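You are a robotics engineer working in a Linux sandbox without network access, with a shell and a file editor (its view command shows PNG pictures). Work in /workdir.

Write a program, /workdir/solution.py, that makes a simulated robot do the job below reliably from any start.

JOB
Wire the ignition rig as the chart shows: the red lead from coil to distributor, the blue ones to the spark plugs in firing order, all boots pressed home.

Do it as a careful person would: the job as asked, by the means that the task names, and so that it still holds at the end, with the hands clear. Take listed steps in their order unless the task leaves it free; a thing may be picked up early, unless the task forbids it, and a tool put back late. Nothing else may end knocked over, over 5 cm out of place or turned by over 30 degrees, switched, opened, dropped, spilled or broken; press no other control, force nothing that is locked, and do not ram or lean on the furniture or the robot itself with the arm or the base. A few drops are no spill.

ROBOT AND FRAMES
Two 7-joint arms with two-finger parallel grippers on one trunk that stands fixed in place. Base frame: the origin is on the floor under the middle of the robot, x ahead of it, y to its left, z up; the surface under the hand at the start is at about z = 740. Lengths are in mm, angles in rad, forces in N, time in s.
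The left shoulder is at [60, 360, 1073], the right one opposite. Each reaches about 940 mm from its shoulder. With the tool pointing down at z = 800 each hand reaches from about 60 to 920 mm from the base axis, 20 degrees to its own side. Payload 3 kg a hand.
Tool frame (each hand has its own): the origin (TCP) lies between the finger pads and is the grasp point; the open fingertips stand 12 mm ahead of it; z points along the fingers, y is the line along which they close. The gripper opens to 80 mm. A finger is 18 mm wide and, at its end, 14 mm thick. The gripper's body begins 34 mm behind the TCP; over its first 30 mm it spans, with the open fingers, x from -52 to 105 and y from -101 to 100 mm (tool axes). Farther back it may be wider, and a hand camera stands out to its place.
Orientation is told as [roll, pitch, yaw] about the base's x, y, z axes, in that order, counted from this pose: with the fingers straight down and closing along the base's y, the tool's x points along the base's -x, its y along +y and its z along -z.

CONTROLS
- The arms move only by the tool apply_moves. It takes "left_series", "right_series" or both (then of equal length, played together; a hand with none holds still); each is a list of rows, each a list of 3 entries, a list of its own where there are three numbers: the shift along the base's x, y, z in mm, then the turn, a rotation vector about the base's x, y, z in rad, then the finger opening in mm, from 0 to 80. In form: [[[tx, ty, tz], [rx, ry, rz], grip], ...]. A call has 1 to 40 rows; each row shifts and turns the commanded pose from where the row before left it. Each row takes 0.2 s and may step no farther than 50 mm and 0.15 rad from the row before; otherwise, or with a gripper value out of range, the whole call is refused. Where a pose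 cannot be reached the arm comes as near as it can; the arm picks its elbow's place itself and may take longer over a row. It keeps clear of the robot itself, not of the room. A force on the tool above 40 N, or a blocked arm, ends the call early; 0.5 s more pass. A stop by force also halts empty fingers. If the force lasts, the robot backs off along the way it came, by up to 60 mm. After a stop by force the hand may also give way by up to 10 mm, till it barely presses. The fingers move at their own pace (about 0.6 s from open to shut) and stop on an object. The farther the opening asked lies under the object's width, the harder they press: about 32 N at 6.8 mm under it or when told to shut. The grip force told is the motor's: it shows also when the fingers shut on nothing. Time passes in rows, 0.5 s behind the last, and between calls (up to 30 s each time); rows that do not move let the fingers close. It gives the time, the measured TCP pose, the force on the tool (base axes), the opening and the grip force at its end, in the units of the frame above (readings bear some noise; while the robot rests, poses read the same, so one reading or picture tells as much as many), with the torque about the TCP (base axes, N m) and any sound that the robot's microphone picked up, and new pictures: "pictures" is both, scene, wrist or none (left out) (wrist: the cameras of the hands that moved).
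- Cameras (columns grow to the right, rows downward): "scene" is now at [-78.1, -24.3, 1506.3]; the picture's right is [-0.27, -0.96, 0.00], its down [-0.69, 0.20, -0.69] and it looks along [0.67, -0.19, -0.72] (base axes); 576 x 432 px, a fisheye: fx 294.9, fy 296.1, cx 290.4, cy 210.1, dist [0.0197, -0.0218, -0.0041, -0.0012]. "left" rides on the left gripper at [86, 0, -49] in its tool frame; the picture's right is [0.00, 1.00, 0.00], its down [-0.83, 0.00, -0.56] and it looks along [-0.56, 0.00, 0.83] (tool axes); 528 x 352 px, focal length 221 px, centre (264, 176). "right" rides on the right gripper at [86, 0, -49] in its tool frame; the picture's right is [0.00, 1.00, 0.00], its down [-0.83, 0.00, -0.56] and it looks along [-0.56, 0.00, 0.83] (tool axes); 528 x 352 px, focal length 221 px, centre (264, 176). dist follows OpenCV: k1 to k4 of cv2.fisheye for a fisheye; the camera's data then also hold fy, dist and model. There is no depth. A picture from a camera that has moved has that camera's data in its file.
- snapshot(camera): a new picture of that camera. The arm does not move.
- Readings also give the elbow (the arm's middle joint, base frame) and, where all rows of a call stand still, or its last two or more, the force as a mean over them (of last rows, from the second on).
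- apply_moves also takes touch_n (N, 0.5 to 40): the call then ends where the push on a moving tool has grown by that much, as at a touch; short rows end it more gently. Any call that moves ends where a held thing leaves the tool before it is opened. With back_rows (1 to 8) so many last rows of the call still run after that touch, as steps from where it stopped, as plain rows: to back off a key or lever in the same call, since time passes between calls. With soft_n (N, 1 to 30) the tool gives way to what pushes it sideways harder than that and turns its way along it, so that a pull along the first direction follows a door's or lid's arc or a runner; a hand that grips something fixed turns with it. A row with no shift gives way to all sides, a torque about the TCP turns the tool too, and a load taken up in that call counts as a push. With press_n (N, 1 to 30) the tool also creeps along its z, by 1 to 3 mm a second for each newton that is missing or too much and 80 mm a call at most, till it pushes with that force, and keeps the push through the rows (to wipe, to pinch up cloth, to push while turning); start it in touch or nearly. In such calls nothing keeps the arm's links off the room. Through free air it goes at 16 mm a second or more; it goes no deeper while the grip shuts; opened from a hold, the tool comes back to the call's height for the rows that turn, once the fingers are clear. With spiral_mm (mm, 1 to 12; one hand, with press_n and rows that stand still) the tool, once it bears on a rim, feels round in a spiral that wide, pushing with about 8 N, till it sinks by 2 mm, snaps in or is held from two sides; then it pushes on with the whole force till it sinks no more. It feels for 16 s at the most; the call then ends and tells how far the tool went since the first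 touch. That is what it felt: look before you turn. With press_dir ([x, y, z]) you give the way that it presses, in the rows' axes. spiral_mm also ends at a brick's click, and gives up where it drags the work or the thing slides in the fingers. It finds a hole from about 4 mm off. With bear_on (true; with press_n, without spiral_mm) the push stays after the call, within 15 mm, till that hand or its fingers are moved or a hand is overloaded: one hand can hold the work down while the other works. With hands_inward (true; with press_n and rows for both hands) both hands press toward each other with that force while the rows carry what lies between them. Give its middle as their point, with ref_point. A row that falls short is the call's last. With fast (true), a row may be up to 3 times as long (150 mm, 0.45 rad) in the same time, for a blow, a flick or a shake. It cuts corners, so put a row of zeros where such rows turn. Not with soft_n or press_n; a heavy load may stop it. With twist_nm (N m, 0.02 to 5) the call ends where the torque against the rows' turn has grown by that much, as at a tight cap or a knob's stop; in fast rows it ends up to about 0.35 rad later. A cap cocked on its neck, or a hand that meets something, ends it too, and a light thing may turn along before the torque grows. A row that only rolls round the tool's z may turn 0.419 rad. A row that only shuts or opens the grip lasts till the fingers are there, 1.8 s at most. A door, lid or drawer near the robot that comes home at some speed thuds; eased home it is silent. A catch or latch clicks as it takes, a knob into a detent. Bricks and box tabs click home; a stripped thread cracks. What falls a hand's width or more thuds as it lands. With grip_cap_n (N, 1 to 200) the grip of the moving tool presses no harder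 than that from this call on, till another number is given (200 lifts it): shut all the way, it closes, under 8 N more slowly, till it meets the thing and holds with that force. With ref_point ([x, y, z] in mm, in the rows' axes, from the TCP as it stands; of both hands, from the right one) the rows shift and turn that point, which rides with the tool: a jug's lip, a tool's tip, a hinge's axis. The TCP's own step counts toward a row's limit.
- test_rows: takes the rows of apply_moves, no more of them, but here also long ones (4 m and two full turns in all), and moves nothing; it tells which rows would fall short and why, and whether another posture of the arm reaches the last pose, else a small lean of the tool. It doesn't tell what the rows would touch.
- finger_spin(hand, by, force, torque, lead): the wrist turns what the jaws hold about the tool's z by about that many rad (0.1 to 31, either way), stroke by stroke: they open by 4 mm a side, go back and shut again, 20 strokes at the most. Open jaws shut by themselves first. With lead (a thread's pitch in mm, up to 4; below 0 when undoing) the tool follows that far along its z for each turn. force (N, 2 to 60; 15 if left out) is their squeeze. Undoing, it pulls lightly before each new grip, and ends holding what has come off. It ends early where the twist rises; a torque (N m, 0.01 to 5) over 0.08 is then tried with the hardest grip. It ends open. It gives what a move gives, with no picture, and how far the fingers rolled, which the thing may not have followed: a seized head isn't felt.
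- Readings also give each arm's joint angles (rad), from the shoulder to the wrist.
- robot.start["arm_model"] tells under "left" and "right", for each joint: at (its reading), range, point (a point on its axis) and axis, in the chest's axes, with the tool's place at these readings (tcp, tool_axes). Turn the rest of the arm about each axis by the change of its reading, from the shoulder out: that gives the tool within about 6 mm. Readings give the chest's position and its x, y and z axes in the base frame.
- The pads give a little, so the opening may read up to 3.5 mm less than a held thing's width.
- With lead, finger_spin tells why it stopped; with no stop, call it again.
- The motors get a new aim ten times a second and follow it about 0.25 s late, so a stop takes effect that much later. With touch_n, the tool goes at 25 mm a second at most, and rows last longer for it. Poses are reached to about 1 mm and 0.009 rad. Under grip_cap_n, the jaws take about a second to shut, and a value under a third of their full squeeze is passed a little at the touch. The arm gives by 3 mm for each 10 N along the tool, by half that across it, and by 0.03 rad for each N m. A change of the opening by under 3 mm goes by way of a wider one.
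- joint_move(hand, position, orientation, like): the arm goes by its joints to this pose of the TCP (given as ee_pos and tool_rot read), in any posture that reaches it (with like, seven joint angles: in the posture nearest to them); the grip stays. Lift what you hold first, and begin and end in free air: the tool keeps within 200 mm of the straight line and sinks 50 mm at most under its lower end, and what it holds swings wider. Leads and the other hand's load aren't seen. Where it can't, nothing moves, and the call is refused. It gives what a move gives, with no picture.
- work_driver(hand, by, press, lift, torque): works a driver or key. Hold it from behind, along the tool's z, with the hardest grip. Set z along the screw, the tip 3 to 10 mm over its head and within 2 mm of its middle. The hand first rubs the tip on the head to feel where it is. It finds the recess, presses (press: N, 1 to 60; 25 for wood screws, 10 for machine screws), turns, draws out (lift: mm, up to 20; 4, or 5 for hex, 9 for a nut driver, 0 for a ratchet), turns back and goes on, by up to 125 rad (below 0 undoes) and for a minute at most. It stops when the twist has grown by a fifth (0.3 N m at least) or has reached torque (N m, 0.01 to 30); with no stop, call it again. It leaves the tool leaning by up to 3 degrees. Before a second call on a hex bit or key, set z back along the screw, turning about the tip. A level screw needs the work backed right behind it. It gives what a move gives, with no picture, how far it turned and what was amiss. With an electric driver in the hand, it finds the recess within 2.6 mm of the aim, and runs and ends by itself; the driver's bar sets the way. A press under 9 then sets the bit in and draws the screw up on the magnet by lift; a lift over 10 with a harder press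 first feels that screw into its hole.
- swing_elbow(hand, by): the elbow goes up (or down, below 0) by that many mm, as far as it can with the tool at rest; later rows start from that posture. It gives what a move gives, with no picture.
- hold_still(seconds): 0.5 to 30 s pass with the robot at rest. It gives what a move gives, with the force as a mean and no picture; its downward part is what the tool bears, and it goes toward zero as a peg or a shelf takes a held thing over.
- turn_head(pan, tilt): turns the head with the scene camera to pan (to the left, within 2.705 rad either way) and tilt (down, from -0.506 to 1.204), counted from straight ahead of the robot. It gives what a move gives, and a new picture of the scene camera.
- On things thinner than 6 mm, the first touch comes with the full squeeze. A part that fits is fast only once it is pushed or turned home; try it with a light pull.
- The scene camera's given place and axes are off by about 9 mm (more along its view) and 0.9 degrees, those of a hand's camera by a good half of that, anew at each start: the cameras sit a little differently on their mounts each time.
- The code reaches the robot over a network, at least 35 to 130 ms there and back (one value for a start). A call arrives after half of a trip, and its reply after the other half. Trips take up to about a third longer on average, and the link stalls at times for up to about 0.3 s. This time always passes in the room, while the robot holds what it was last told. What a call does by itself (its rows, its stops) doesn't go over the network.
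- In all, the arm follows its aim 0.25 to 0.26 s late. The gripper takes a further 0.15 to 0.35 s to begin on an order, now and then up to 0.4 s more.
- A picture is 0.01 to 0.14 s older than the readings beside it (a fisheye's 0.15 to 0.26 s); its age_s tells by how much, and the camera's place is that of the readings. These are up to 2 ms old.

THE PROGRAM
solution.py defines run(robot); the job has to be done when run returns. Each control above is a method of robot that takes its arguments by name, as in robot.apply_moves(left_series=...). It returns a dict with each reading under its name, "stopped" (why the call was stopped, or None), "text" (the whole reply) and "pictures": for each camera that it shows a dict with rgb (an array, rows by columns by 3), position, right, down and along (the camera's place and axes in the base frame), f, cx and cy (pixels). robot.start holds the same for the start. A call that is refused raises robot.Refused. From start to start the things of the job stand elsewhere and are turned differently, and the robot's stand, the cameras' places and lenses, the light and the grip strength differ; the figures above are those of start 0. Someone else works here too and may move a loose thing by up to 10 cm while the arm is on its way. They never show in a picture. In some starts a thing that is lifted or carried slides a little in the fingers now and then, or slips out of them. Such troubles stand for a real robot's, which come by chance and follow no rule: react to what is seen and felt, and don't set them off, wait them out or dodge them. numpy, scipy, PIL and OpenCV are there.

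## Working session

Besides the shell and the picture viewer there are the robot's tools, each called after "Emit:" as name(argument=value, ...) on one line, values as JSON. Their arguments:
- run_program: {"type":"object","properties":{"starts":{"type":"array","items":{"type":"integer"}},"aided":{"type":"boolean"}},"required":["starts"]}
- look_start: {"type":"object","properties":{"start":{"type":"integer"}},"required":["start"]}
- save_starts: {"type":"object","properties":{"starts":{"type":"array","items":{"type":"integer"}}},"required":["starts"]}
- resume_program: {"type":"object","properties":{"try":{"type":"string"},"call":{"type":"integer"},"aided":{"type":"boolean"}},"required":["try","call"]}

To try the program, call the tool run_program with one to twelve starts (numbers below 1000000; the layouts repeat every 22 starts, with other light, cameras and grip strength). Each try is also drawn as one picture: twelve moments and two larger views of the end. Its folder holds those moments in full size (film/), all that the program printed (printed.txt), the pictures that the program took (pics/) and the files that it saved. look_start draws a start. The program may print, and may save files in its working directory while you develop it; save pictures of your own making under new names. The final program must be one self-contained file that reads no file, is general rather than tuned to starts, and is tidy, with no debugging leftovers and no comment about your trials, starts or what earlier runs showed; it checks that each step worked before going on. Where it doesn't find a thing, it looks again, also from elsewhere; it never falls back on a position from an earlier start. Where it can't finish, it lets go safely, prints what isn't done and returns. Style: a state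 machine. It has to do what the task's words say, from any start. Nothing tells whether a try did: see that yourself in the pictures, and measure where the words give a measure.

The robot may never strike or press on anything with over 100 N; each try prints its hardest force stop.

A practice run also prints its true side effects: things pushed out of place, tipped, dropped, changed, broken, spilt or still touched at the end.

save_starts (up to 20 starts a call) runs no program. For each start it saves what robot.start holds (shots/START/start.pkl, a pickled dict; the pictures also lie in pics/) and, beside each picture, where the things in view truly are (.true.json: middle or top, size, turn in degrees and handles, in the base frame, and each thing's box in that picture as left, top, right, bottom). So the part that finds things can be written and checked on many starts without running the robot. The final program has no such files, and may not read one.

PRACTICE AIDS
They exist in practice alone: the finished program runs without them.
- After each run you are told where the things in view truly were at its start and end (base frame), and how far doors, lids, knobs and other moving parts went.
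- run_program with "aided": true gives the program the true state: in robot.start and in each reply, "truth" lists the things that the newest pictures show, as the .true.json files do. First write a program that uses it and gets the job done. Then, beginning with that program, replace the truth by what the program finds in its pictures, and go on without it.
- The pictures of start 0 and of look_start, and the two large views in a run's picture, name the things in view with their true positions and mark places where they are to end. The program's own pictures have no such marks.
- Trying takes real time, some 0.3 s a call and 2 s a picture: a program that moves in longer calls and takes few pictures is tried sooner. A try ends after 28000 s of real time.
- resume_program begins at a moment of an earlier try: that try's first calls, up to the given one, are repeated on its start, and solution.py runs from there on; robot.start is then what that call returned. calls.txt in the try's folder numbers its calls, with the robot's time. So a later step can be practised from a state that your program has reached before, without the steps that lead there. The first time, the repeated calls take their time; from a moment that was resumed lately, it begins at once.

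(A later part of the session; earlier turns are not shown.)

```bash
cd /workdir && cat src/40_view.py src/45_scene.py
```

```text
# ---------------------------------------------------------------- pictures

def blur(image, sigma):
    return cv2.GaussianBlur(image, (0, 0), sigma)


def sample(image, pixels):
    """The image's values at an array of (column, row); zero outside."""
    flat = np.float32(pixels).reshape(-1, 2)
    padded = np.pad(flat, ((0, -len(flat) % 512), (0, 0))).reshape(-1, 512, 2)
    values = cv2.remap(image, padded, None, cv2.INTER_LINEAR).reshape(-1, *image.shape[2:])
    return values[:len(flat)].reshape(pixels.shape[:-1] + image.shape[2:])


class Camera:
    """A hand's camera: its lens, its place on the tool and the colour in which it sees the table."""

    def __init__(self, picture, tool):
        self.f, self.centre = picture["f"], np.array([picture["cx"], picture["cy"]]) - 0.5
        axes = np.column_stack([picture["right"], picture["down"], picture["along"]])
        self.mount = Pose(tool.local(picture["position"]), turn(rotvec(tool.R.T @ axes)))
        self.white = np.array([150.0, 138.0, 121.0])

    def aimed(self, eye, target, down):
        """The tool's pose for a picture from `eye`."""
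        along = unit(target - eye)
        down = unit(across(down, along))
        R = np.column_stack([np.cross(down, along), down, along]) @ self.mount.R.T
        return Pose(eye - R @ self.mount.p, R)

    def balance(self, views, table_points):
        """Learns the table's colour from this camera's views of it."""
        colours = []
        for view in views:
            if view.camera is self:
                pixels = view.pixels(table_points)
                colours.append(sample(np.float32(view.rgb), pixels)[sample(view.unhidden, pixels) == 1])
        self.white = np.median(np.vstack(colours), 0)


class View:
    """A picture of a hand's camera, with the pose and opening of that hand."""

    def __init__(self, camera, tool, width, rgb):
        self.camera, self.tool, self.width, self.rgb = camera, tool, width, np.asarray(rgb)

    @property
    def eye(self):
        return Pose(self.tool.world(self.camera.mount.p), self.tool.R @ self.camera.mount.R)

    def pixels(self, points):
        seen = self.eye.local(points)
        return self.camera.centre + self.camera.f * seen[..., :2] / np.maximum(seen[..., 2:], 1)

    def scale(self, point):
        """Pixels to the millimetre at a point."""
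        return self.camera.f / self.eye.local(point)[2]

    @cached_property
    def unhidden(self):
        """Where the fingers do not cover the picture."""
        mask = np.ones(self.rgb.shape[:2], np.float32)
        for side in (1, -1):
            finger = [[x, side * (self.width / 2 + y), z] for x in (-11, 11)
                      for y, z in ((-2, 13), (17, 13), (-2, -11), (42, -34), (12, -34))]
            cv2.fillConvexPoly(mask, cv2.convexHull(np.int32(self.pixels(self.tool.world(finger)))), 0)
        return mask

    @cached_property
    def maps(self):
        """For each of the job's colours, two values a pixel: how much it shows, and how far it is not covered."""
        rgb = blur(np.float32(self.rgb), 0.6) * np.float32(140 / self.camera.white) + 4
        warm, cool = np.log(rgb[..., 0] / rgb[..., 1]), np.log(rgb[..., 2] / rgb[..., 1])
        light = rgb.max(2)
        reach = int(45 * self.camera.f / max(self.eye.p[2] - TABLE, 100))
        around = cv2.morphologyEx(blur(rgb[..., 1], 1.5), cv2.MORPH_CLOSE, np.ones((reach, reach), np.uint8))
        neutral = ramp(np.maximum(np.abs(warm), np.abs(cool - 0.1)), 0.3, 0.17)
        dark = ramp(light / around + warm - cool, 0.58, 0.28) * neutral
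        shown = {"blue": ramp(cool, 0.17, 0.6),
                 "red": ramp(warm + 3 * np.minimum(cool, 0), 0.2, 0.8),
                 "orange": ramp(warm, 0.25, 0.45) * ramp(-cool - 0.45 * warm, 0.0, 0.14),
                 "brown": ramp(warm, 0.3, 0.5) * ramp(-cool, 0.5, 0.4),
                 "black": np.minimum(dark, cv2.dilate(cv2.erode(dark, None), None, iterations=2))}
        covers = {"blue": ["orange"], "red": ["blue"], "orange": ["blue"], "brown": [], "black": ["orange", "blue", "red"]}
        maps = {}
        for colour, values in shown.items():
            cover = cv2.dilate(np.max([0 * values] + [shown[other] for other in covers[colour]], 0), None)
            maps[colour] = np.dstack([values, np.maximum(values, 1 - 0.8 * cover)]) * self.unhidden[..., None]
        return maps


def spot_tower_tips(view, tips):
    """Where a picture shows the brass tips that are expected at these points."""
    rgb = np.float32(view.rgb)
    brass = (rgb[..., 1] - rgb[..., 2]) / (blur(rgb[..., 1], 6) + 25)
    size = 2.2 * view.scale(tips[0])
    spots = blur(brass, size / 1.3) - blur(brass, size * 1.3)
    tried = view.pixels(tips) + grid(range(-25, 26), range(-25, 26))[:, None]
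    pattern = tried[np.sort(sample(spots, tried), 1)[:, :3].sum(1).argmax()]
    fine = np.arange(-3, 3.01, 0.5)
    tried = pattern[:, None] + grid(fine, fine)
    values = sample(spots, tried)
    peak = values.max(1, keepdims=True)
    weights = np.maximum(values - 0.8 * peak, 1e-9)
    return (weights[..., None] * tried).sum(1) / weights.sum(1, keepdims=True)


def calibrate(views, frame):
    """Fits the cameras' mounts and the rig's frame to the tower tips; gives the frame and the misfit in pixels."""
    cameras = list({id(view.camera): view.camera for view in views}.values())
    mounts = [camera.mount for camera in cameras]
    tips = np.array([[*at, Rig.TOWER_HEIGHT] for at in Rig.TOWERS.values()])
    spread = np.r_[20, 20, 1, 0.2, ([5] * 3 + [0.01] * 3) * len(cameras)]

    def apply(x):
        x = x * spread
        for camera, mount, change in zip(cameras, mounts, x[4:].reshape(-1, 6)):
            camera.mount = Pose(mount.p + change[:3], turn(change[3:]) @ mount.R)
        return Pose(frame.p + x[:3], turn(UP * x[3]) @ frame.R)

    def misfit(x):
        points = apply(x).world(tips)
        return np.array([view.pixels(points) for view in views]) - spotted

    x = np.zeros(len(spread))
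    for _ in range(2):
        spotted = np.array([spot_tower_tips(view, apply(x).world(tips)) for view in views])
        x = least_squares(lambda x: np.r_[misfit(x).ravel(), 0.1 * x], x, loss="soft_l1", f_scale=0.3).x
    return apply(x), np.median(norm(misfit(x)))


# ---------------------------------------------------------------- finding boots and cables

def outline(mould, mouths, axes, eye, grown):
    """Points on the outlines, as seen from `eye`, of boots that are larger all round by `grown`."""
    mouths, axes = mouths[:, None], axes[:, None]
    sideways = unit(np.cross(axes, mouths - eye))
    hither = np.cross(axes, sideways)
    from_behind = np.sign(np.sum(axes * (mouths - eye), -1, keepdims=True))
    back = np.linspace(2, mould.length - 2, 9)[:, None]
    radius = np.interp(back, [mould.length - 9, mould.length], [mould.radius, 4.9]) + grown
    angle = np.linspace(0.5, np.pi - 0.5, 6)[:, None]
    rim, neck = (np.cos(angle) * sideways + np.sin(angle) * way for way in (from_behind * hither, hither))
    return np.concatenate([mouths - back * axes + radius * sideways, mouths - back * axes - radius * sideways,
                           mouths + grown * axes + (mould.radius + grown / 2) * rim,
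                           mouths - (mould.length + grown) * axes + (4.2 - 0.7 * from_behind) * neck[:, 1:-1]], 1)


def climb(score, spread, rounds=10):
    """The change, of about this spread, that scores best; score(changes, progress) rates many at once."""
    random, best, spread = np.random.default_rng(0), np.zeros(len(spread)), np.diag(np.square(spread, dtype=float))
    for step in range(rounds):
        tried = random.multivariate_normal(best, spread, 200)
        elite = tried[np.argsort(score(tried, step / (rounds - 1)))[-25:]]
        best, spread = elite.mean(0), 0.2 * spread + 0.8 * (elite - best).T @ (elite - best) / len(elite)
    return best, float(score(best[None], 1)[0])


class Scene:
    """What several views show together."""

    STEP = 6.0
    BENDS = np.vstack([[0, 0]] + [size * level(a)[:2] for size, count in ((0.07, 6), (0.18, 8), (0.36, 8))
                                  for a in np.arange(count) * 2 * np.pi / count + size])

    def __init__(self, views):
        self.views = views

    def support(self, colour, points):
        """The share of the views that show this colour at each point, of those in which nothing covers it."""
        sums = sum(sample(view.maps[colour], view.pixels(points)) for view in self.views)
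        return sums[..., 0] / np.maximum(sums[..., 1], min(len(self.views), 2))

    def contrast(self, mould, mouths, axes, blurred=0.0):
        """How sharply the views show the outlines of these boots, from 0 to 1."""
        total, count = 0, 1e-6
        for view in self.views:
            scale = max(view.scale(mouths[0]), 0.1)
            inner, outer = (sample(view.maps[mould.colour], view.pixels(
                outline(mould, mouths, axes, view.eye.p, way * max(1.5 / scale, 4 * blurred)))) for way in (-1, 1))
            seen = scale * np.minimum(inner[..., 1], outer[..., 1]).mean(0)
            total, count = total + (inner - outer)[..., 0] @ seen, count + seen.sum()
        return total / count

    def fit(self, guess, spread=3.0):
        """The boot that fits the views best near a guess, and how well."""
        mould = guess.mould

        def changed(x):
            axes = unit(guess.axis + across(x[:, 3:], guess.axis))
            return guess.middle + x[:, :3] + axes * mould.length / 2, axes

        def score(x, progress):
            mouths, axes = changed(x)
            lowest = mouths[:, 2] - np.maximum(axes[:, 2], 0) * (mould.length - 9) - mould.radius
            unlikely = np.interp(lowest - TABLE, (-20, 0, 10), (0.6, 0, 0.04)) + 0.15 * np.abs(axes[:, 2])
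            return self.contrast(mould, mouths, axes, 1 - progress) - unlikely

        x, quality = climb(score, [spread] * 3 + [0.15] * 3, 12)
        mouths, axes = changed(x[None])
        return Boot(mould, mouths[0], axes[0]), quality

    def cable_at(self, boot):
        """The colour of a boot's cable, and how clearly it shows."""
        behind = np.arange(5, 26, 5)
        around = np.multiply.outer(1.5 + behind / 10, across(grid(*[(-1, 0, 1)] * 3), boot.axis))
        points = boot.behind_mouth(boot.mould.length + behind)[:, None] + around
        return max(((colour, self.support(colour, points).max(1).mean())
                    for colour in (("blue", "red") if boot.mould is BLACK else ("blue",))), key=lambda option: option[1])

    def boot_near(self, guess):
        """The boot near a guess, either way round, with the colour of its cable; None where there is none."""
        found = []
        for way in (guess, Boot(guess.mould, guess.tail, -guess.axis)):
            if way is guess or self.cable_at(way)[1] > 0.25:
                boot, quality = self.fit(way)
                colour, clear = self.cable_at(boot)
                if quality > 0.3 and clear > np.interp(quality, (0.4, 0.65), (0.3, 0.1)):
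                    found.append((quality + 0.3 * clear, (boot, colour)))
        return max(found, key=lambda option: option[0], default=(0, None))[1]

    def shortfall(self, post):
        """How far the mouth of a boot on this post stands short of home, and how clearly there is one."""
        home, shortfalls, total, count = post.seated(), np.arange(-4, post.mould.depth, 0.5), 0, 1e-6
        for view in self.views:
            sight = unit(view.eye.p - home.mouth)
            hither = across(sight, post.axis)
            rim = post.mould.radius * unit(hither + np.outer([-0.5, 0, 0.5], np.cross(hither, post.axis)))
            image = view.maps["orange"] if post.mould is ORANGE else -view.maps["brown"]  # black boots go on brown posts
            inner, outer = (sample(image, view.pixels(home.behind_mouth(shortfalls + by)[:, None] + rim)) for by in (2.5, -2.5))
            seen = (sight @ post.axis < 0) * sample(view.unhidden, view.pixels(home.mouth[None]))[0]
            seen *= (norm(hither) * view.scale(home.mouth)) ** 2
            total, count = total + seen * (inner - outer)[..., 0].mean(1), count + seen
        return np.average(shortfalls, weights=np.maximum(total - 0.7 * total.max(), 1e-9)), total.max() / count

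    def ajar(self, post):
        """The boot that sits on this post without being home, if there is one."""
        shortfall, clear = self.shortfall(post)
        boot, upright = replace(post.seated(), mouth=post.seated().behind_mouth(shortfall)), post.name in Rig.TOWERS
        shown = self.support(post.mould.colour, boot.behind_mouth(np.arange(4, 23, 6))).mean()
        if clear < 0.4 or shortfall < (5.5 if upright else 3) or shown < (0.2 if upright else 0.5):
            return None
        return boot if upright else replace(self.fit(boot)[0], post=post.name)

    def distributor(self):
        """The place on the table under the brown cap, and how clearly it shows."""
        xs, ys = np.arange(400, 950, 3), np.arange(-550, 350, 3)
        cells = grid(xs, ys, [TABLE + 85])
        brown = self.support("brown", cells).reshape(len(xs), len(ys))
        radius = 3 * np.hypot(*np.mgrid[-22:23, -22:23])
        disc, ring = radius < 38, (radius > 52) & (radius < 66)
        scores = cv2.filter2D(brown, -1, disc / disc.sum() - ring / ring.sum())
        return cells[scores.argmax()] - 85 * UP, scores.max()

    def loose_boots(self, rig, seated):
        """All boots that lie on the table or on other leads, each with the colour of its cable."""
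        cells = rig.frame.world(np.vstack([grid(range(-420, 130, 3), range(-560, 710, 3), (9, 20)),
                                           grid(range(-200, -35, 3), range(-160, 320, 3), (38, 55))]))
        cells = cells[rig.tree.query(cells, distance_upper_bound=12)[0] > 11]
        axes = np.array([level(a) for a in np.arange(24) * np.pi / 12])
        found = []
        for mould, least in ((ORANGE, 0.4), (BLACK, 0.6)):
            middles = cells[self.support(mould.colour, cells) > least]
            half = mould.length / 2

            def along(colour, offsets):
                points = middles[:, None, None] + np.array(offsets)[:, None] * axes[:, None]
                return self.support(colour, points).mean(2)

            if not len(middles):
                continue
            cable = np.maximum(*(along(colour, [-half - 6, -half - 12]) for colour in ("blue", "red")))
            scores = along(mould.colour, np.linspace(4 - half, half - 4, 5)) ** 2 * np.minimum(cable, 0.4 + cable / 5)
            while scores.max() > least / 4:
                i, j = np.unravel_index(scores.argmax(), scores.shape)
                seen = self.boot_near(Boot(mould, middles[i] + half * axes[j], axes[j]))
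                scores[norm(middles - middles[i]) < 12] = 0
                known = seated + [other for other, _ in found]
                if seen and all(norm(seen[0].middle - other.middle) > 13 for other in known):
                    found.append(seen)
                    scores[cdist(middles[:, :2], seen[0].balls()[:, :2]).min(1) < 12] = 0
        return found

    def pair_up(self, colour, boots, far_boots, floor, doubt):
        """The leads that join these boots, each with its cost; doubt(boot, far_boot) adds to a pair's cost."""
        if not boots or not far_boots:
            return []
        halves = {boot: self.trace(colour, boot, LEAD_LENGTH / 2, floor) for boot in {*boots, *far_boots}}
        joins = [[join(halves[a], halves[b]) for b in far_boots] for a in boots]
        costs = np.array([[min(cost, 60) + doubt(a, b) for b, (cost, _) in zip(far_boots, row)]
                          for a, row in zip(boots, joins)])
        return [(Lead(colour, boots[i], far_boots[j], self.centred(colour, joins[i][j][1])), costs[i, j])
                for i, j in zip(*linear_sum_assignment(costs))]

    def centred(self, colour, path):
        """A traced path, moved into the middle of its cable."""
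        ways = unit(np.gradient(path, axis=0))
        sideways = unit(np.cross(ways, [0.01, 0.02, 1]))
        offsets = grid(range(-4, 5), range(-10, 11)) @ np.stack([sideways, np.cross(ways, sideways)], 1)
        weights = self.support(colour, path[:, None] + offsets)[..., None] ** 6 + 1e-4
        return path + gaussian_filter1d((weights * offsets).sum(1) / weights.sum(1), 1, axis=0)

    def follow(self, colour, boot, floor, known):
        """The lead that begins at a boot and is none of the known ones, with its far boot put where the cable ends."""
        mould = ORANGE if colour == "blue" and boot.mould is BLACK else BLACK
        taken = cKDTree(np.vstack([boot.mouth] + [lead.balls()[:, :3] for lead in known]))
        paths, costs = self.trace(colour, boot, LEAD_LENGTH - mould.length, floor, taken)
        axes = unit(paths[:, -1] - paths[:, -4])
        beyond = paths[:, -1:] + np.array([[14], [22], [30]]) * axes[:, None]
        costs = (costs + np.maximum(paths[:, -1, 2] - TABLE - 70, 0) + 8 * (taken.query(beyond)[0] < 8).mean(1)
                 + 6 * (self.support(colour, beyond) - self.support(mould.colour, beyond)).mean(1))
        path, axis = paths[costs.argmin()], axes[costs.argmin()]
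        lead = Lead(colour, boot, Boot(mould, path[-1] + mould.length * axis, axis, seen=False), self.centred(colour, path))
        return lead.reversed() if mould is ORANGE else lead

    def trace(self, colour, boot, length, floor, taken=None):
        """Ways that a boot's cable may take, to this length from the mouth: their points and what each costs."""
        points, ways, costs = boot.tail[None], -boot.axis[None], np.zeros(1)
        paths = points[:, None]
        for _ in range(round((length - boot.mould.length) / self.STEP)):
            first = unit(np.cross(ways, [0.01, 0.02, 1]))
            ways = unit(ways[:, None] + self.BENDS @ np.stack([first, np.cross(ways, first)], 1))
            points = points[:, None] + self.STEP * ways
            sunk = np.maximum(floor(points) + CABLE_RADIUS - 1 - points[..., 2], 0)
            costs = costs[:, None] + 2 * (1 - self.support(colour, points)) ** 2 + 4 * (self.BENDS ** 2).sum(1) + 0.3 * sunk
            if taken:
                costs = costs + 0.3 * (taken.query(points, distance_upper_bound=7)[0] < 7)
            points, ways, costs = points.reshape(-1, 3), ways.reshape(-1, 3), costs.ravel()
            keep = np.argsort(costs)
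            keep = keep[costs[keep] < costs.min() + 12]
            keep = keep[first_in_cells(points[keep] + 10 * ways[keep], 2.5)]
            keep = np.union1d(keep[:150], keep[first_in_cells(points[keep] + 10 * ways[keep], 6)[:250]])
            points, ways, costs = points[keep], ways[keep], costs[keep]
            paths = np.concatenate([paths[keep // len(self.BENDS)], points[:, None]], 1)
        return paths, costs - costs.min()


def first_in_cells(points, size):
    """The index of the first point in each cube of this size, in order."""
    return np.sort(np.unique(np.round(points / size) @ [1, 1e3, 1e6], return_index=True)[1])


def join(half, other):
    """The cost and the points of the best cable made of two traced halves."""
    (a, a_costs), (b, b_costs) = half, other
    a_ways, b_ways = unit(a[:, -1] - a[:, -2])[:, None], unit(b[:, -2] - b[:, -1])
    apart = b[:, -1] - a[:, -1, None]
    aside = norm(across(apart, unit(a_ways + b_ways)))
    costs = a_costs[:, None] + b_costs + (norm(apart) / 12) ** 2 + (aside / 4) ** 2 + 4 * norm(a_ways - b_ways) ** 2
    i, j = np.unravel_index(costs.argmin(), costs.shape)
    return costs[i, j], np.vstack([a[i, :-1], (a[i, -1] + b[j, -1]) / 2, b[j, -2::-1]])
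```

```bash
cd /workdir && cat src/50_arm.py 
```

```text
# ---------------------------------------------------------------- the arms

class Link:
    """The robot and its newest readings."""

    def __init__(self, robot):
        self.robot, self.readings = robot, robot.start

    def call(self, control, **arguments):
        try:
            reply = getattr(self.robot, control)(**arguments)
        except self.robot.Refused as refusal:
            raise Refusal("%s was refused: %s" % (control, refusal))
        if control != "snapshot":
            self.readings = reply
        return reply


def easiest_route(layers, costs):
    """One posture from each layer, each close to the one before, at the least cost; None where there is no such."""
    total, links = costs[0], []
    for before, layer, own in zip(layers, layers[1:], costs[1:]):
        step = cdist(layer, before)
        totals = total + np.where(step < 0.9, 6 * step ** 2, np.inf)
        total = own + totals.min(1)
        links.append(totals.argmin(1))
        if np.isinf(total).all():
            return None
    picks = [total.argmin()]
    for link in reversed(links):
        picks.insert(0, link[picks[0]])
    return np.array([layer[i] for layer, i in zip(layers, picks)])


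class Arm:
    """Plans and makes the moves of one arm."""

    FLIP = np.diag([-1.0, 1.0, -1.0])
    MARKS = np.array([[0, 0, 0], [0, 100, -40], [0, -100, -40], [90, 0, -50]])
    REST = np.array([-0.1, -1.1, 0.0, 2.85, 0.0, 1.2, -1.6])

    def __init__(self, link, name):
        self.link, self.name, self.side = link, name, SIDE[name]
        start = link.robot.start
        chest = Pose(np.array(start["chest position"]), np.array(start["chest axes"]).T)
        self.joints = Kinematics(start["arm_model"][name], chest)
        self.camera = Camera(start["pictures"][name], self.pose)
        self.opening, self.rest, self.random = 80.0, self.REST.copy(), np.random.default_rng(0)

    def reading(self, what):
        return np.array(self.link.readings["%s_%s" % (self.name, what)], float)

    @property
    def pose(self):
        return Pose(self.reading("ee_pos"), Rotation.from_euler("xyz", self.reading("tool_rot")).as_matrix() @ self.FLIP)

    @property
    def q(self):
        return self.reading("joint angles")

    @property
    def width(self):
        return float(self.reading("width"))

    @property
    def tug(self):
        """The force on the hand, but for an upward push."""
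        return norm(np.minimum(self.reading("force"), [np.inf, np.inf, 0]))

    def balls(self):
        """This arm as an obstacle to the other one."""
        links = self.joints.forward(self.q[None])[2]
        return np.vstack([balls(links, LINK_RADIUS + 20), balls(self.pose.world(HAND_BALLS[:, :3]), HAND_BALLS[:, 3] + 20)])

    def picture(self):
        rgb = self.link.call("snapshot", camera=self.name)["pictures"][self.name]["rgb"]
        return View(self.camera, self.pose, self.width, rgb)

    # -- planning

    def choices(self, pose, width, obstacles):
        """The postures that reach a pose within its slack without touching anything, and what each costs."""
        found, costs = [np.zeros((0, 7))], [np.zeros(0)]
        steps = int(pose.slack / 0.22)
        for pitch in 0.22 * np.arange(-steps, steps + 1):
            pitched = Pose(pose.p, pose.R @ turn([0, pitch, 0]))
            gap = obstacles.hand_gap(pitched, width)
            q = self.joints.postures(pitched) if gap > 0 else []
            if len(q):
                room = obstacles.gap(self.joints.forward(q)[2]).min(1) - LINK_RADIUS
                cost = self.joints.strain(q) + 3 * pitch ** 2 + 0.05 * (max(25 - gap, 0) + np.maximum(60 - room, 0))
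                if obstacles.soft and steps:
                    cost += 0.1 * max(15 - obstacles.soft.hand_gap(pitched, width), 0)
                found.append(q[room > 12])
                costs.append(cost[room > 12])
        return np.vstack(found), np.concatenate(costs)

    def plan(self, legs, width, obstacles, from_here=True):
        """The easiest postures along legs (lists of poses), one array a leg, or None where there are none."""
        starts = [self.pose if from_here else legs[0][0]] + [leg[-1] for leg in legs]
        layers = [(-1, self.q[None], np.zeros(1))] if from_here else []
        for number, leg in enumerate(legs):
            for pose in subdivide([starts[number]] + leg):
                layers.append((number, *self.choices(pose, width, obstacles)))
                if not len(layers[-1][1]):
                    return None
        for pauses in (1, 4):  # with pauses, the elbow has time to swing round
            numbers, postures, costs = zip(*(layer for layer in layers for _ in range(pauses)))
            route = easiest_route(postures, costs)
            if route is not None:
                return [route[np.equal(numbers, number)] for number in range(len(legs))]
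        return None

    def marks(self, q):
        p, R, _ = self.joints.forward(q)
        return p[:, None] + self.MARKS @ R.transpose(0, 2, 1)

    # -- moving

    def place(self, pose, like=None, halvings=0):
        """Goes to a pose by the joints. Where that is refused, it takes shorter steps and at last a straight line."""
        before = self.tug
        try:
            reply = self.link.call("joint_move", hand=self.name, position=pose.p.tolist(),
                                   orientation=Rotation.from_matrix(pose.R @ self.FLIP).as_euler("xyz").tolist(),
                                   like=(self.q if like is None else like).tolist())
        except Refusal:
            if halvings:
                halfway = (self.q + like) / 2
                self.place(self.joints.pose(halfway), halfway, halvings - 1)
                self.place(pose, like, halvings - 1)
                return
            if np.greater(self.pose.gap(pose), (60, 0.5)).any():
                raise
            reply = self.shift(pose.p - self.pose.p, 6, rotvec(pose.R @ self.pose.R.T))
            if not reply["stopped"] and self.pose.gap(pose)[0] > 6:
                raise
        if reply["stopped"] or self.tug > max(before + 1, 6):
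            raise Snag(reply["stopped"] or "the %s hand is caught on something" % self.name)

    def follow(self, route, obstacles, stride=700):
        """Goes through planned postures, leaving out those that an even joint move passes closely enough."""
        route = np.vstack([self.q, route])
        poses = [self.joints.pose(q) for q in route]
        allowed = np.clip([obstacles.hand_gap(pose, self.width) / 2 for pose in poses], 4, 25)
        i = 0
        while i < len(route) - 1:
            j = i + 1
            while (j < len(route) - 1 and norm(poses[j + 1].p - poses[i].p) < stride
                   and self.passes(route[i:j + 2], allowed[i:j + 2])):
                j += 1
            self.place(poses[j], route[j], halvings=4)
            i = j

    def retrace(self, route, obstacles):
        """Goes back to the beginning of a route that it has followed part of the way."""
        nearest = norm(route - self.q).argmin()
        self.follow(route[max(nearest - 1, 0)::-1], obstacles)

    def passes(self, route, allowed):
        even = self.marks(np.linspace(route[0], route[-1], 12 * len(route)))
        return (norm(even[:, None] - self.marks(route)).max(2).min(0) < allowed).all()

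    def bowed_way(self, goal, sizes, obstacles):
        """The stops on the shortest free one of many joint paths, bowed by these amounts; none where none is free."""
        start, count = self.q, len(sizes)
        stops = int(np.abs(goal - start).max() / 1.2) + 1
        share = np.linspace(0, 1, 8 * stops + 1)[:, None]
        bows = self.random.normal(size=(count, 1, 7)) * sizes[:, None, None]
        paths = start + share * (goal - start) + 4 * share * (1 - share) * bows
        p, R, links = self.joints.forward(paths.reshape(-1, 7))
        points = np.concatenate([links, p[:, None] + HAND_BALLS[:, :3] @ R.transpose(0, 2, 1)], 1)
        radii = np.r_[[LINK_RADIUS] * links.shape[1], HAND_BALLS[:, 3]]
        room = (np.minimum(obstacles.gap(points), points[..., 2] - CLEAR + 100) - radii).min(1).reshape(count, -1)
        free = (room.min(1) > min(room[0, 0], room[0, -1], 35) - 10) & (self.joints.leeway(paths[:, 1:]).min((1, 2)) > 0)
        length = norm(np.diff(p.reshape(count, -1, 3), axis=1)).sum(1) + 200 * norm(bows[:, 0])
        stride = 4 if sizes.any() else 8
        return list(paths[np.where(free, length, np.inf).argmin(), stride::stride]) if free.any() else []

    def swing_to(self, goal, obstacles):
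        """Changes posture high over the table: evenly or, where that way is blocked or refused, along a bow."""
        if np.abs(goal - self.q).max() < 0.06:
            return
        for sizes in (np.zeros(1), np.linspace(0, 0.8, 600), np.linspace(0.4, 0.8, 600)):
            way = self.bowed_way(goal, sizes, obstacles)
            with suppress(Refusal):
                for q in way:
                    self.place(self.joints.pose(q), q)
                if way:
                    return
        raise Setback("the %s arm finds no free way to change its posture" % self.name)

    def look(self, eye, target, obstacles, roll=0.0):
        """Takes a picture of the target from a place high over the table."""
        best = (np.inf, None)
        for swivel in (0, 0.5, -0.5, 1.0, -1.0, 1.5, -1.5):
            pose = self.camera.aimed(eye, target, level(swivel - self.side * (np.pi / 2 + roll)))
            q, cost = self.choices(pose, self.width, obstacles)
            if len(q):
                cost = cost + swivel ** 2 + 0.1 * ((q - self.q) ** 2).sum(1)
                best = min(best, (cost.min(), q[cost.argmin()]), key=lambda option: option[0])
        if best[1] is None:
            raise Setback("the %s camera cannot get to %s" % (self.name, np.round(eye)))
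        self.swing_to(best[1], obstacles)
        return self.picture()

    def way_out(self, away, obstacles):
        """Postures that lead up from the table: first as near to `away` as is free of leads, then straight up."""
        pose, ways = self.pose, []
        for by in [away, 60 * UP] + [30 * UP + reach * level(angle) for reach in (70, 140) for angle in np.arange(8) * np.pi / 4]:
            way = [pose.shifted(by, 0.25), pose.shifted(by).at_height(CLEAR - 50, 0.7)]
            soft = obstacles.soft or obstacles
            crowding = sum(max(3 - soft.hand_gap(step, self.width), 0) for step in subdivide([pose] + way, 20))
            ways.append((crowding + norm(by - away) / 3, way))
        for _, way in sorted(ways, key=lambda option: option[0]):
            routes = self.plan([way], self.width, obstacles)
            if routes:
                return np.vstack([self.q, routes[0]])
        return None

    def withdraw(self, away, obstacles):
        """Backs away, rises clear of the table and goes to rest. Where a lead hooks it, it goes back and round it."""
        if self.tug > 4:
            self.grip(max(self.opening, 45))
        for _ in range(4):
            if self.pose.p[2] > CLEAR - 60:
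                break
            route = self.way_out(away, obstacles)
            if route is None:
                self.shift(UP * 70, 10, touch_n=10)
                continue
            try:
                self.follow(route, obstacles, stride=110)
            except Snag:
                away = 140 * unit(across(np.cross(self.reading("wrist_torque"), self.reading("force")), UP)) + 20 * UP
                self.grip(max(self.opening, 30))
                self.retrace(route, obstacles)
        self.grip(80)
        self.swing_to(self.rest, obstacles)

    def shift(self, by, rows=1, swing=(0, 0, 0), **options):
        series = [[np.divide(by, rows).tolist(), np.divide(swing, rows).tolist(), self.opening]] * rows
        return self.link.call("apply_moves", **{self.name + "_series": series}, **options)

    def grip(self, opening):
        self.opening = float(opening)
        return self.shift([0, 0, 0])
```

```bash
cd /workdir && cat src/60_errands.py 
```

```text
# ---------------------------------------------------------------- ways to move a lead

HANG = np.array([-88.0, 75.0, -335.0])  # from a boot held level to the lead's free end, where it curls to the left


@dataclass(frozen=True)
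class Grip:
    """How a hand holds a rod: it leans back, with its camera toward the rod's end (facing 1) or away from it (-1)."""
    lean: float
    facing: int

    def axes(self, ahead, side=UP):
        side = unit(across(side, ahead))
        x = self.facing * (np.cos(self.lean) * ahead + np.sin(self.lean) * side)
        z = np.sin(self.lean) * ahead - np.cos(self.lean) * side
        return np.column_stack([x, np.cross(z, x), z])


TOWER_GRIP = Grip(0.72, 1)
BOOT_GRIPS = Grip(0.35, 1), Grip(0.2, -1), Grip(0.05, 1), TOWER_GRIP
CABLE_GRIPS = Grip(0.05, 1), Grip(0.05, -1)


@dataclass
class Hold:
    """A way to grip a lead: by its boot, or by the cable some way `back` from where the boot would be held."""
    lead: Lead
    grip: Grip
    back: float
    pose: Pose
    opening: float
    side: np.ndarray  # from where the fingers come
    swerve: np.ndarray = 0.0  # how far the hand goes aside as it rises

    @classmethod
    def on_boot(cls, lead, grip, side=UP):
        boot = lead.boot
        pose = Pose(boot.behind_mouth(boot.mould.hold) + side * 7.5, grip.axes(boot.axis, side))
        return cls(lead, grip, 0.0, pose.at_height(max(pose.p[2], TABLE + 16)), 2 * boot.mould.radius + 8, side)

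    @classmethod
    def on_cable(cls, lead, index, grip):
        pose = Pose(lead.path[index], grip.axes(unit(across(lead.path[index - 2] - lead.path[index + 2], UP))))
        back = lead.boot.mould.length - lead.boot.mould.hold + index * Scene.STEP
        return cls(lead, grip, back, pose.at_height(max(pose.p[2] + 6, TABLE + 13.1)), 19.0, UP)

    @property
    def hang(self):
        """From the hand to the free end of the lifted lead, with x along the part that is held."""
        return HANG * (1, self.lead.curl, 1) if not self.back else np.array([-15, 0, HANG[2] + 0.6 * self.back])

    def onto(self, post, side=UP):
        """The hand's pose that brings the boot's mouth to the tip of a post."""
        R = self.grip.axes(post.axis, side)
        return Pose(post.tip - R @ self.pose.local(self.lead.boot.mouth), R)

    def lift(self):
        return [self.pose.shifted(self.side * 45 + self.swerve / 2),
                self.pose.shifted(UP * 150 - 100 * across(self.pose.R[:, 2], UP) + self.swerve, 0.45)]

    def hoist(self, goal, hand):
        """The way on which the lead, hanging free, gets to a pose; a wide turn takes the camera round the outside."""
        halfway = self.pose.toward(goal, 0.5).R
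        if self.pose.gap(goal)[1] > 2 and halfway[1, 0] * SIDE[hand] < 0:
            halfway = turn(UP * np.pi) @ halfway
        return self.lift() + [Pose(self.lift()[-1].p, halfway).at_height(TABLE - self.hang[2] + 80, 0.7), goal]


@dataclass
class Errand:
    """One pick and place: the hand goes along `legs`, then seats the boot on the post or else lays it down."""
    kind: str
    cost: float
    hand: str
    hold: Hold
    legs: list
    post: Post = None
    parking: dict = field(default_factory=dict)  # for the post on which the lead is left half-wired, its free end's place
    routes: list = None  # the arm's postures on the two legs of the approach and on the others

    def approach(self):
        above, aslant = self.hold.lift()
        return [[Pose(aslant.p, self.legs[0][:3][-1].R).at_height(CLEAR + 20, 0.7), aslant], [above]]


class Errands:
    """Thinks up errands for the leads as they lie now."""

    # Where a lead's free end waits (x, and y from its post): apart from the others and from the later arches.
    PARKING = {"coil": (-185, -165), "plug 1": (-215, -180), "plug 2": (-285, -185),
               "plug 3": (-245, -180), "plug 4": (-285, -185)}
    # From which sides a hand can come to a tower, in degrees; the way round decides where the lead will arch.
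    SIDES = {"centre": (-90, -105), "near left": (90, 105, 75), "far left": (-260, 100, -245, 115),
             "far right": (-95, -110), "near right": (-90, -105)}
    LOOP, SPLAY = 38, 125  # half the width between a laid lead's boots: as a rule, and when it is turned over
    ROLLS = (1.45, 1.2), (1.2, 1.1), (1.0, 1.0)  # of a hand that turns a lead over: as the free end lands, and at last

    def __init__(self, rig, leads, hard, misses):
        self.rig, self.leads, self.hard, self.misses = rig, leads, hard, misses
        plugged = [lead for lead in leads if lead.boot.post]
        self.rigid = Obstacles([hard.balls] + [lead.boot.balls() for lead in plugged], hard.wall)
        self.eaves = np.vstack([np.zeros((0, 4))] + [lead.balls()[:28] for lead in plugged])

    def others(self, lead):
        return [other.balls() for other in self.leads if lead.far_boot not in (other.boot, other.far_boot)]

    def crowding(self, hold, own=True):
        """How far the hand would push into leads on its way to a hold; endless where it would touch what is fixed."""
        poses = [hold.pose] + subdivide([hold.pose, hold.pose.shifted(hold.side * 20)] + hold.lift(), 21)
        fixed = self.hard if hold.lead.boot.post else self.rigid
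        if min(fixed.hand_gap(pose, hold.opening) for pose in poses) < 1.5:
            return np.inf
        mine = hold.lead.balls()
        held = norm(mine[:, :3] - hold.pose.p).argmin()
        mine = mine[own & (np.abs(np.arange(len(mine)) - held) > 7)]
        leads = Obstacles(self.others(hold.lead) + [mine], self.hard.wall)
        pinched = hold.back and leads.tree.query(hold.pose.world([0, 0, 10]))[0] < 14  # along with the cable
        return max(2 - min(leads.hand_gap(pose, hold.opening) for pose in poses), 0) + 10 * pinched

    def overhang(self, hold):
        """How far a loose boot would knock into the plugs or the coil as it is lifted."""
        boot, rise = hold.lead.boot, hold.lift()[0].p - hold.pose.p
        way = boot.behind_mouth(np.array([4, 20]))[:, None] + np.outer([0.5, 0.75, 1], rise)
        return max(boot.mould.radius + 3 - self.hard.gap(way).min(), 0)

    def tucked(self, lead):
        """How far from its near mouth a lead lies under those that stand out stiffly from their plugs."""
        parts = lead.balls()[:30]
        under = (cdist(parts[:, :2], self.eaves[:, :2]) < parts[:, 3:] + 8) & (parts[:, 2:3] + 5 < self.eaves[:, 2])
        return norm(parts[under.any(1), :3] - lead.boot.mouth).max(initial=0)

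    def holds(self, lead, grips, indices=()):
        """The best holds, each with its cost: on a lead's boot with these grips, or on these points of its cable."""
        on_table = self.rig.frame.local(lead.path)[:, 0] > Rig.NEAR_EDGE - 25
        options = [(0.5 * rank, Hold.on_boot(lead, grip)) for rank, grip in enumerate(grips) if lead.boot.seen]
        options += [(2 + index / 10, Hold.on_cable(lead, index, grip))
                    for index in indices if on_table[index] for grip in CABLE_GRIPS]
        rated = []
        for cost, hold in options:
            cost += sum(3 for miss in self.misses if norm(miss - hold.pose.p) < 10)
            swerving = replace(hold, swerve=-50 * self.rig.ahead)
            straight, aslant = (self.crowding(way) + self.overhang(way) for way in (hold, swerving))
            rated += [(cost + straight, hold)] + [(cost + aslant + 0.5, swerving)] * bool(aslant + 0.5 < straight)
        return sorted((option for option in rated if np.isfinite(option[0])), key=lambda option: option[0])[:7]

    def to_tower(self, lead, name):
        """Errands that seat the lead's near boot on a tower of the distributor."""
        post, start = self.rig.posts[name], np.degrees(angle_about(UP, self.rig.ahead, lead.boot.axis))
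        for cost, hold in self.holds(lead, [TOWER_GRIP]):
            for rank, degrees in enumerate(self.SIDES[name]):
                side = self.rig.heading(degrees)
                halfway = hold.grip.axes(unit(self.rig.heading((start + degrees) / 2) - UP))
                way = self.way_to_tower(hold, halfway, hold.onto(post, side), side)
                awkward = 0.3 * rank + 2 * (abs(degrees - start) > 200) + 12 * (self.tucked(lead) > 0)
                yield Errand("seat", cost + awkward, "left" if side[1] > 0 else "right", hold, [way], post)

    def way_to_tower(self, hold, halfway, goal, side):
        """Comes to the tower from the side, so that leads over it are nudged away and not trapped under the boot."""
        world, ahead = self.rig.frame.world, self.rig.ahead
        if hold.lead.colour == "red":
            way = [hold.lift()[0], Pose(world([-150, -170, 150]), halfway, 0.7), goal.shifted(70 * (side + UP - ahead), 0.45)]
        elif side[1] > 0:
            way = hold.lift() + [Pose(world([-140, 100, 250]), halfway, 0.7), goal.shifted(60 * side + 100 * UP, 0.25)]
        else:
            way = hold.lift() + [Pose(world([-190, -40, 260]), halfway, 0.7), goal.shifted(35 * side + 90 * UP - 50 * ahead, 0.45)]
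        return way + [goal.shifted(35 * side + 20 * UP), goal.shifted(10 * UP)]

    def to_plug(self, lead, name):
        """Errands that lift the lead off the table, set its free end down where it is to wait, and seat its near boot."""
        rig, post, hand = self.rig, self.rig.posts[name], "right" if name == "coil" else "left"
        row = (0, rig.frame.local(post.tip)[1], 0)
        for (cost, hold), short in itertools.product(self.holds(lead, BOOT_GRIPS), (0, 25, 50)):
            goal, parking = hold.onto(post), np.add((*self.PARKING[name], 0), (0, short, 0))
            over = parking - turn(UP * np.radians(-20)) @ hold.hang
            way = [Pose(rig.frame.world(np.add(place, row)), hold.grip.axes(rig.heading(degrees)), slack)
                   for place, degrees, slack in ((over + 60 * UP, -20, 0), (over, -20, 0),
                                                 (over + (0, 55, -110), -20, 0), ((-135, -35, 130), -10, 0))]
            legs = [hold.hoist(way[0], hand), way[1:] + [goal.shifted(40 * (UP - rig.ahead)), goal.shifted(-15 * rig.ahead)]]
            yield Errand("seat", 1.5 * cost + short / 15 + 2 * (hold.grip.facing < 0), hand, hold, legs, post,
                         {name: rig.frame.world(parking + row)})

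    def anew(self, lead):
        """Errands that take a boot which is not home on its post, draw it back and seat it again."""
        post = self.rig.posts[lead.boot.post]
        ways = [(TOWER_GRIP, self.rig.heading(degrees)) for degrees in self.SIDES.get(post.name, ())]
        for grip, side in ways or [(grip, UP) for grip in BOOT_GRIPS]:
            hold, hand = Hold.on_boot(lead, grip, side), "right" if post.name == "coil" or side[1] < -0.5 else "left"
            yield Errand("seat anew", self.crowding(hold), hand, hold, [[hold.pose, hold.onto(post, side)]], post)

    def back_to_plug(self, lead):
        """Errands that put a boot which has come off back on, while the lead's other end stays on its tower."""
        post = self.rig.posts[PARTNER[lead.far_boot.post]]
        for (cost, hold), hand in itertools.product(self.holds(lead, BOOT_GRIPS), SIDE):
            goal = hold.onto(post)
            way = [hold.lift()[0], goal.shifted(40 * (UP - post.axis)), goal.shifted(-15 * post.axis)]
            yield Errand("seat", cost, hand, hold, [way], post)

    def intrusion(self, points):
        """How far points reach into the ground in front of the plugs, over which the wired leads come to lie."""
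        x, y, _ = np.moveaxis(self.rig.frame.local(points), -1, 0)
        return (np.interp(x, (-220, -110), (305, 255)) - y).max(-1)

    def slots(self, lead, half_width):
        """Free places for a loose lead, each with its cost: for a blue one far to the left, for the red one right."""
        rig, blue = self.rig, lead.colour == "blue"
        loop = grid(range(-235, 26, 20), np.linspace(-1, 1, 7), [0])
        loop[:, 1] *= np.interp(loop[:, 0], (-200, 0), (self.LOOP, half_width))
        places = rig.frame.world(grid(range(-110, -9, 25), range(100, 631, 10) if blue else range(-380, -239, 20), [0]))
        R = rig.frame.R @ turn(UP * (0 if blue else -0.3))
        ground = places[:, None] + loop @ R.T
        free = cKDTree(np.vstack(self.others(lead) + [rig.balls])[:, :2]).query(ground[..., :2])[0]
        costs = 0.3 * (np.where(loop[:, 0] > -40, 40, 20) - free).max(1, initial=0)
        x, y, _ = np.moveaxis(rig.frame.local(ground), -1, 0)
        if blue:
            limit = Rig.LEFT_EDGE - (170 if lead.crossed else 45)  # a crossed lead may fall open to either side
            costs += 0.5 * np.maximum(y.max(1) - limit, 0) + 3 * (self.intrusion(ground) > -10) + (limit - y.max(1)) / 150
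        else:
            costs += np.hypot(x.mean(1) + 170, y.mean(1) + 240) / 150
        costs -= x.mean(1) / 300
        return [(costs[i], Pose(places[i], R)) for i in np.argsort(costs)[:6]]

    def sprawls(self, lead):
        """Whether a blue lead would leave much more room for the others if it were laid aside anew."""
        return self.slots(lead, self.LOOP)[0][1].p[1] - lead.path[:, 1].min() > self.LOOP + 25

    def to_side(self, lead, purpose="aside"):
        """Errands that lay a loose lead beside the rig. A crossed one only falls open when lifted by its upper leg."""
        slots, hand = self.slots(lead, self.LOOP), "left" if lead.colour == "blue" else "right"
        for end in (lead, lead.reversed()):
            kind = "uncross %+d" % end.curl if lead.crossed else purpose
            awkward = 5 * end.pinned if lead.crossed else 1.5 * (end is not lead)
            for (cost, hold), (extra, slot) in itertools.product(self.holds(end, BOOT_GRIPS, range(3, 18, 2)), slots):
                skew = 0 if lead.crossed else angle_about(UP, lead.ahead, hold.grip.facing * hold.pose.R[:, 0])
                slot = Pose(slot.world([-hold.back, 0, 0]), slot.R @ turn(UP * np.clip(skew, -0.25, 0.25) * (abs(skew) > 0.12)))
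                down = Pose(slot.world([0, -self.LOOP * end.curl, 19]), hold.grip.axes(slot.R[:, 0]))
                over = Pose(slot.world((hold.back - 15, 30 * end.curl, 0) - hold.hang), down.R, 0.25)
                legs = [hold.hoist(over.shifted(UP * 60, 0.25), hand), [over, down.shifted(UP * 40), down]]
                idle = not lead.crossed and norm(down.p - hold.pose.p) < 25
                yield Errand(kind, cost + awkward + extra + 6 * idle, hand, hold, legs)

    def turn_over(self, lead):
        """Errands that lay a blue lead on its other side: the hand rolls it and spreads its legs the other way round."""
        curl, holds, slots = lead.curl, self.holds(lead, BOOT_GRIPS), self.slots(lead, self.SPLAY)
        for (cost, hold), (extra, slot), rolls in itertools.product(holds, slots, self.ROLLS):
            first, last = (turn(-curl * roll * ahead) @ hold.grip.axes(ahead)
                           for roll, ahead in zip(rolls, (slot.R @ level(-0.6 * curl), slot.R @ level(0.4 * curl))))
            over = Pose(slot.world([-15, -(self.SPLAY + 40) * curl, -HANG[2]]), first, 0.25)
            down = Pose(slot.world([-50, self.SPLAY * curl, 78 * rolls[1]]), last)
            legs = [hold.hoist(over.shifted(UP * 60, 0.25), "left"), [over, down.shifted(UP * 40), down]]
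            yield Errand("turn over by %.1f" % rolls[0], cost + extra + 3 * (self.ROLLS[0][0] - rolls[0]), "left", hold, legs)

    def to_free_spot(self, lead):
        """Errands that draw the free end of a half-wired lead to where a leaning hand can take its boot."""
        rig, post, spots = self.rig, lead.far_boot.post, []
        for x, y in grid(range(-265, -139, 25), range(-235, -159, 25)):
            axis = rig.heading(0.3 * x - 8)
            place = rig.frame.world([x, rig.frame.local(rig.posts[post].tip)[1] + y, BLACK.radius])
            boot = Boot(BLACK, place + BLACK.hold * axis, axis)
            if norm(place - lead.boot.middle) > 25:
                crowding = self.crowding(replace(Hold.on_boot(replace(lead, boot=boot), TOWER_GRIP), opening=40), own=False)
                spots.append((0.5 * crowding + norm(np.subtract((x, y), self.PARKING[post])) / 100, boot))
        spots, tucked = sorted(spots, key=lambda option: option[0])[:4], self.tucked(lead)
        for (cost, hold), (extra, boot), hand in itertools.product(self.holds(lead, CABLE_GRIPS, range(3, 34, 2)), spots, SIDE):
            down = Pose(boot.behind_mouth(BLACK.hold + hold.back) + UP * 14, hold.grip.axes(boot.axis))
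            lift = UP * min(60 + hold.back, 290 - hold.back)  # the boot hangs free, and the cable stays slack
            out = hold.pose.shifted(-min(tucked, 90, 215 - hold.back) * hold.grip.facing * hold.pose.R[:, 0])
            cost = 0.6 * cost + extra + (tucked > 0) * np.interp(hold.back - tucked, (-40, 20, 70, 170), (6, 0, 0, 4))
            yield Errand("draw by cable" if hold.back else "draw", cost, hand, hold,
                         [[out.shifted(UP * 40), out.shifted(lift), down.shifted(lift), down]], parking={post: boot.middle})
```

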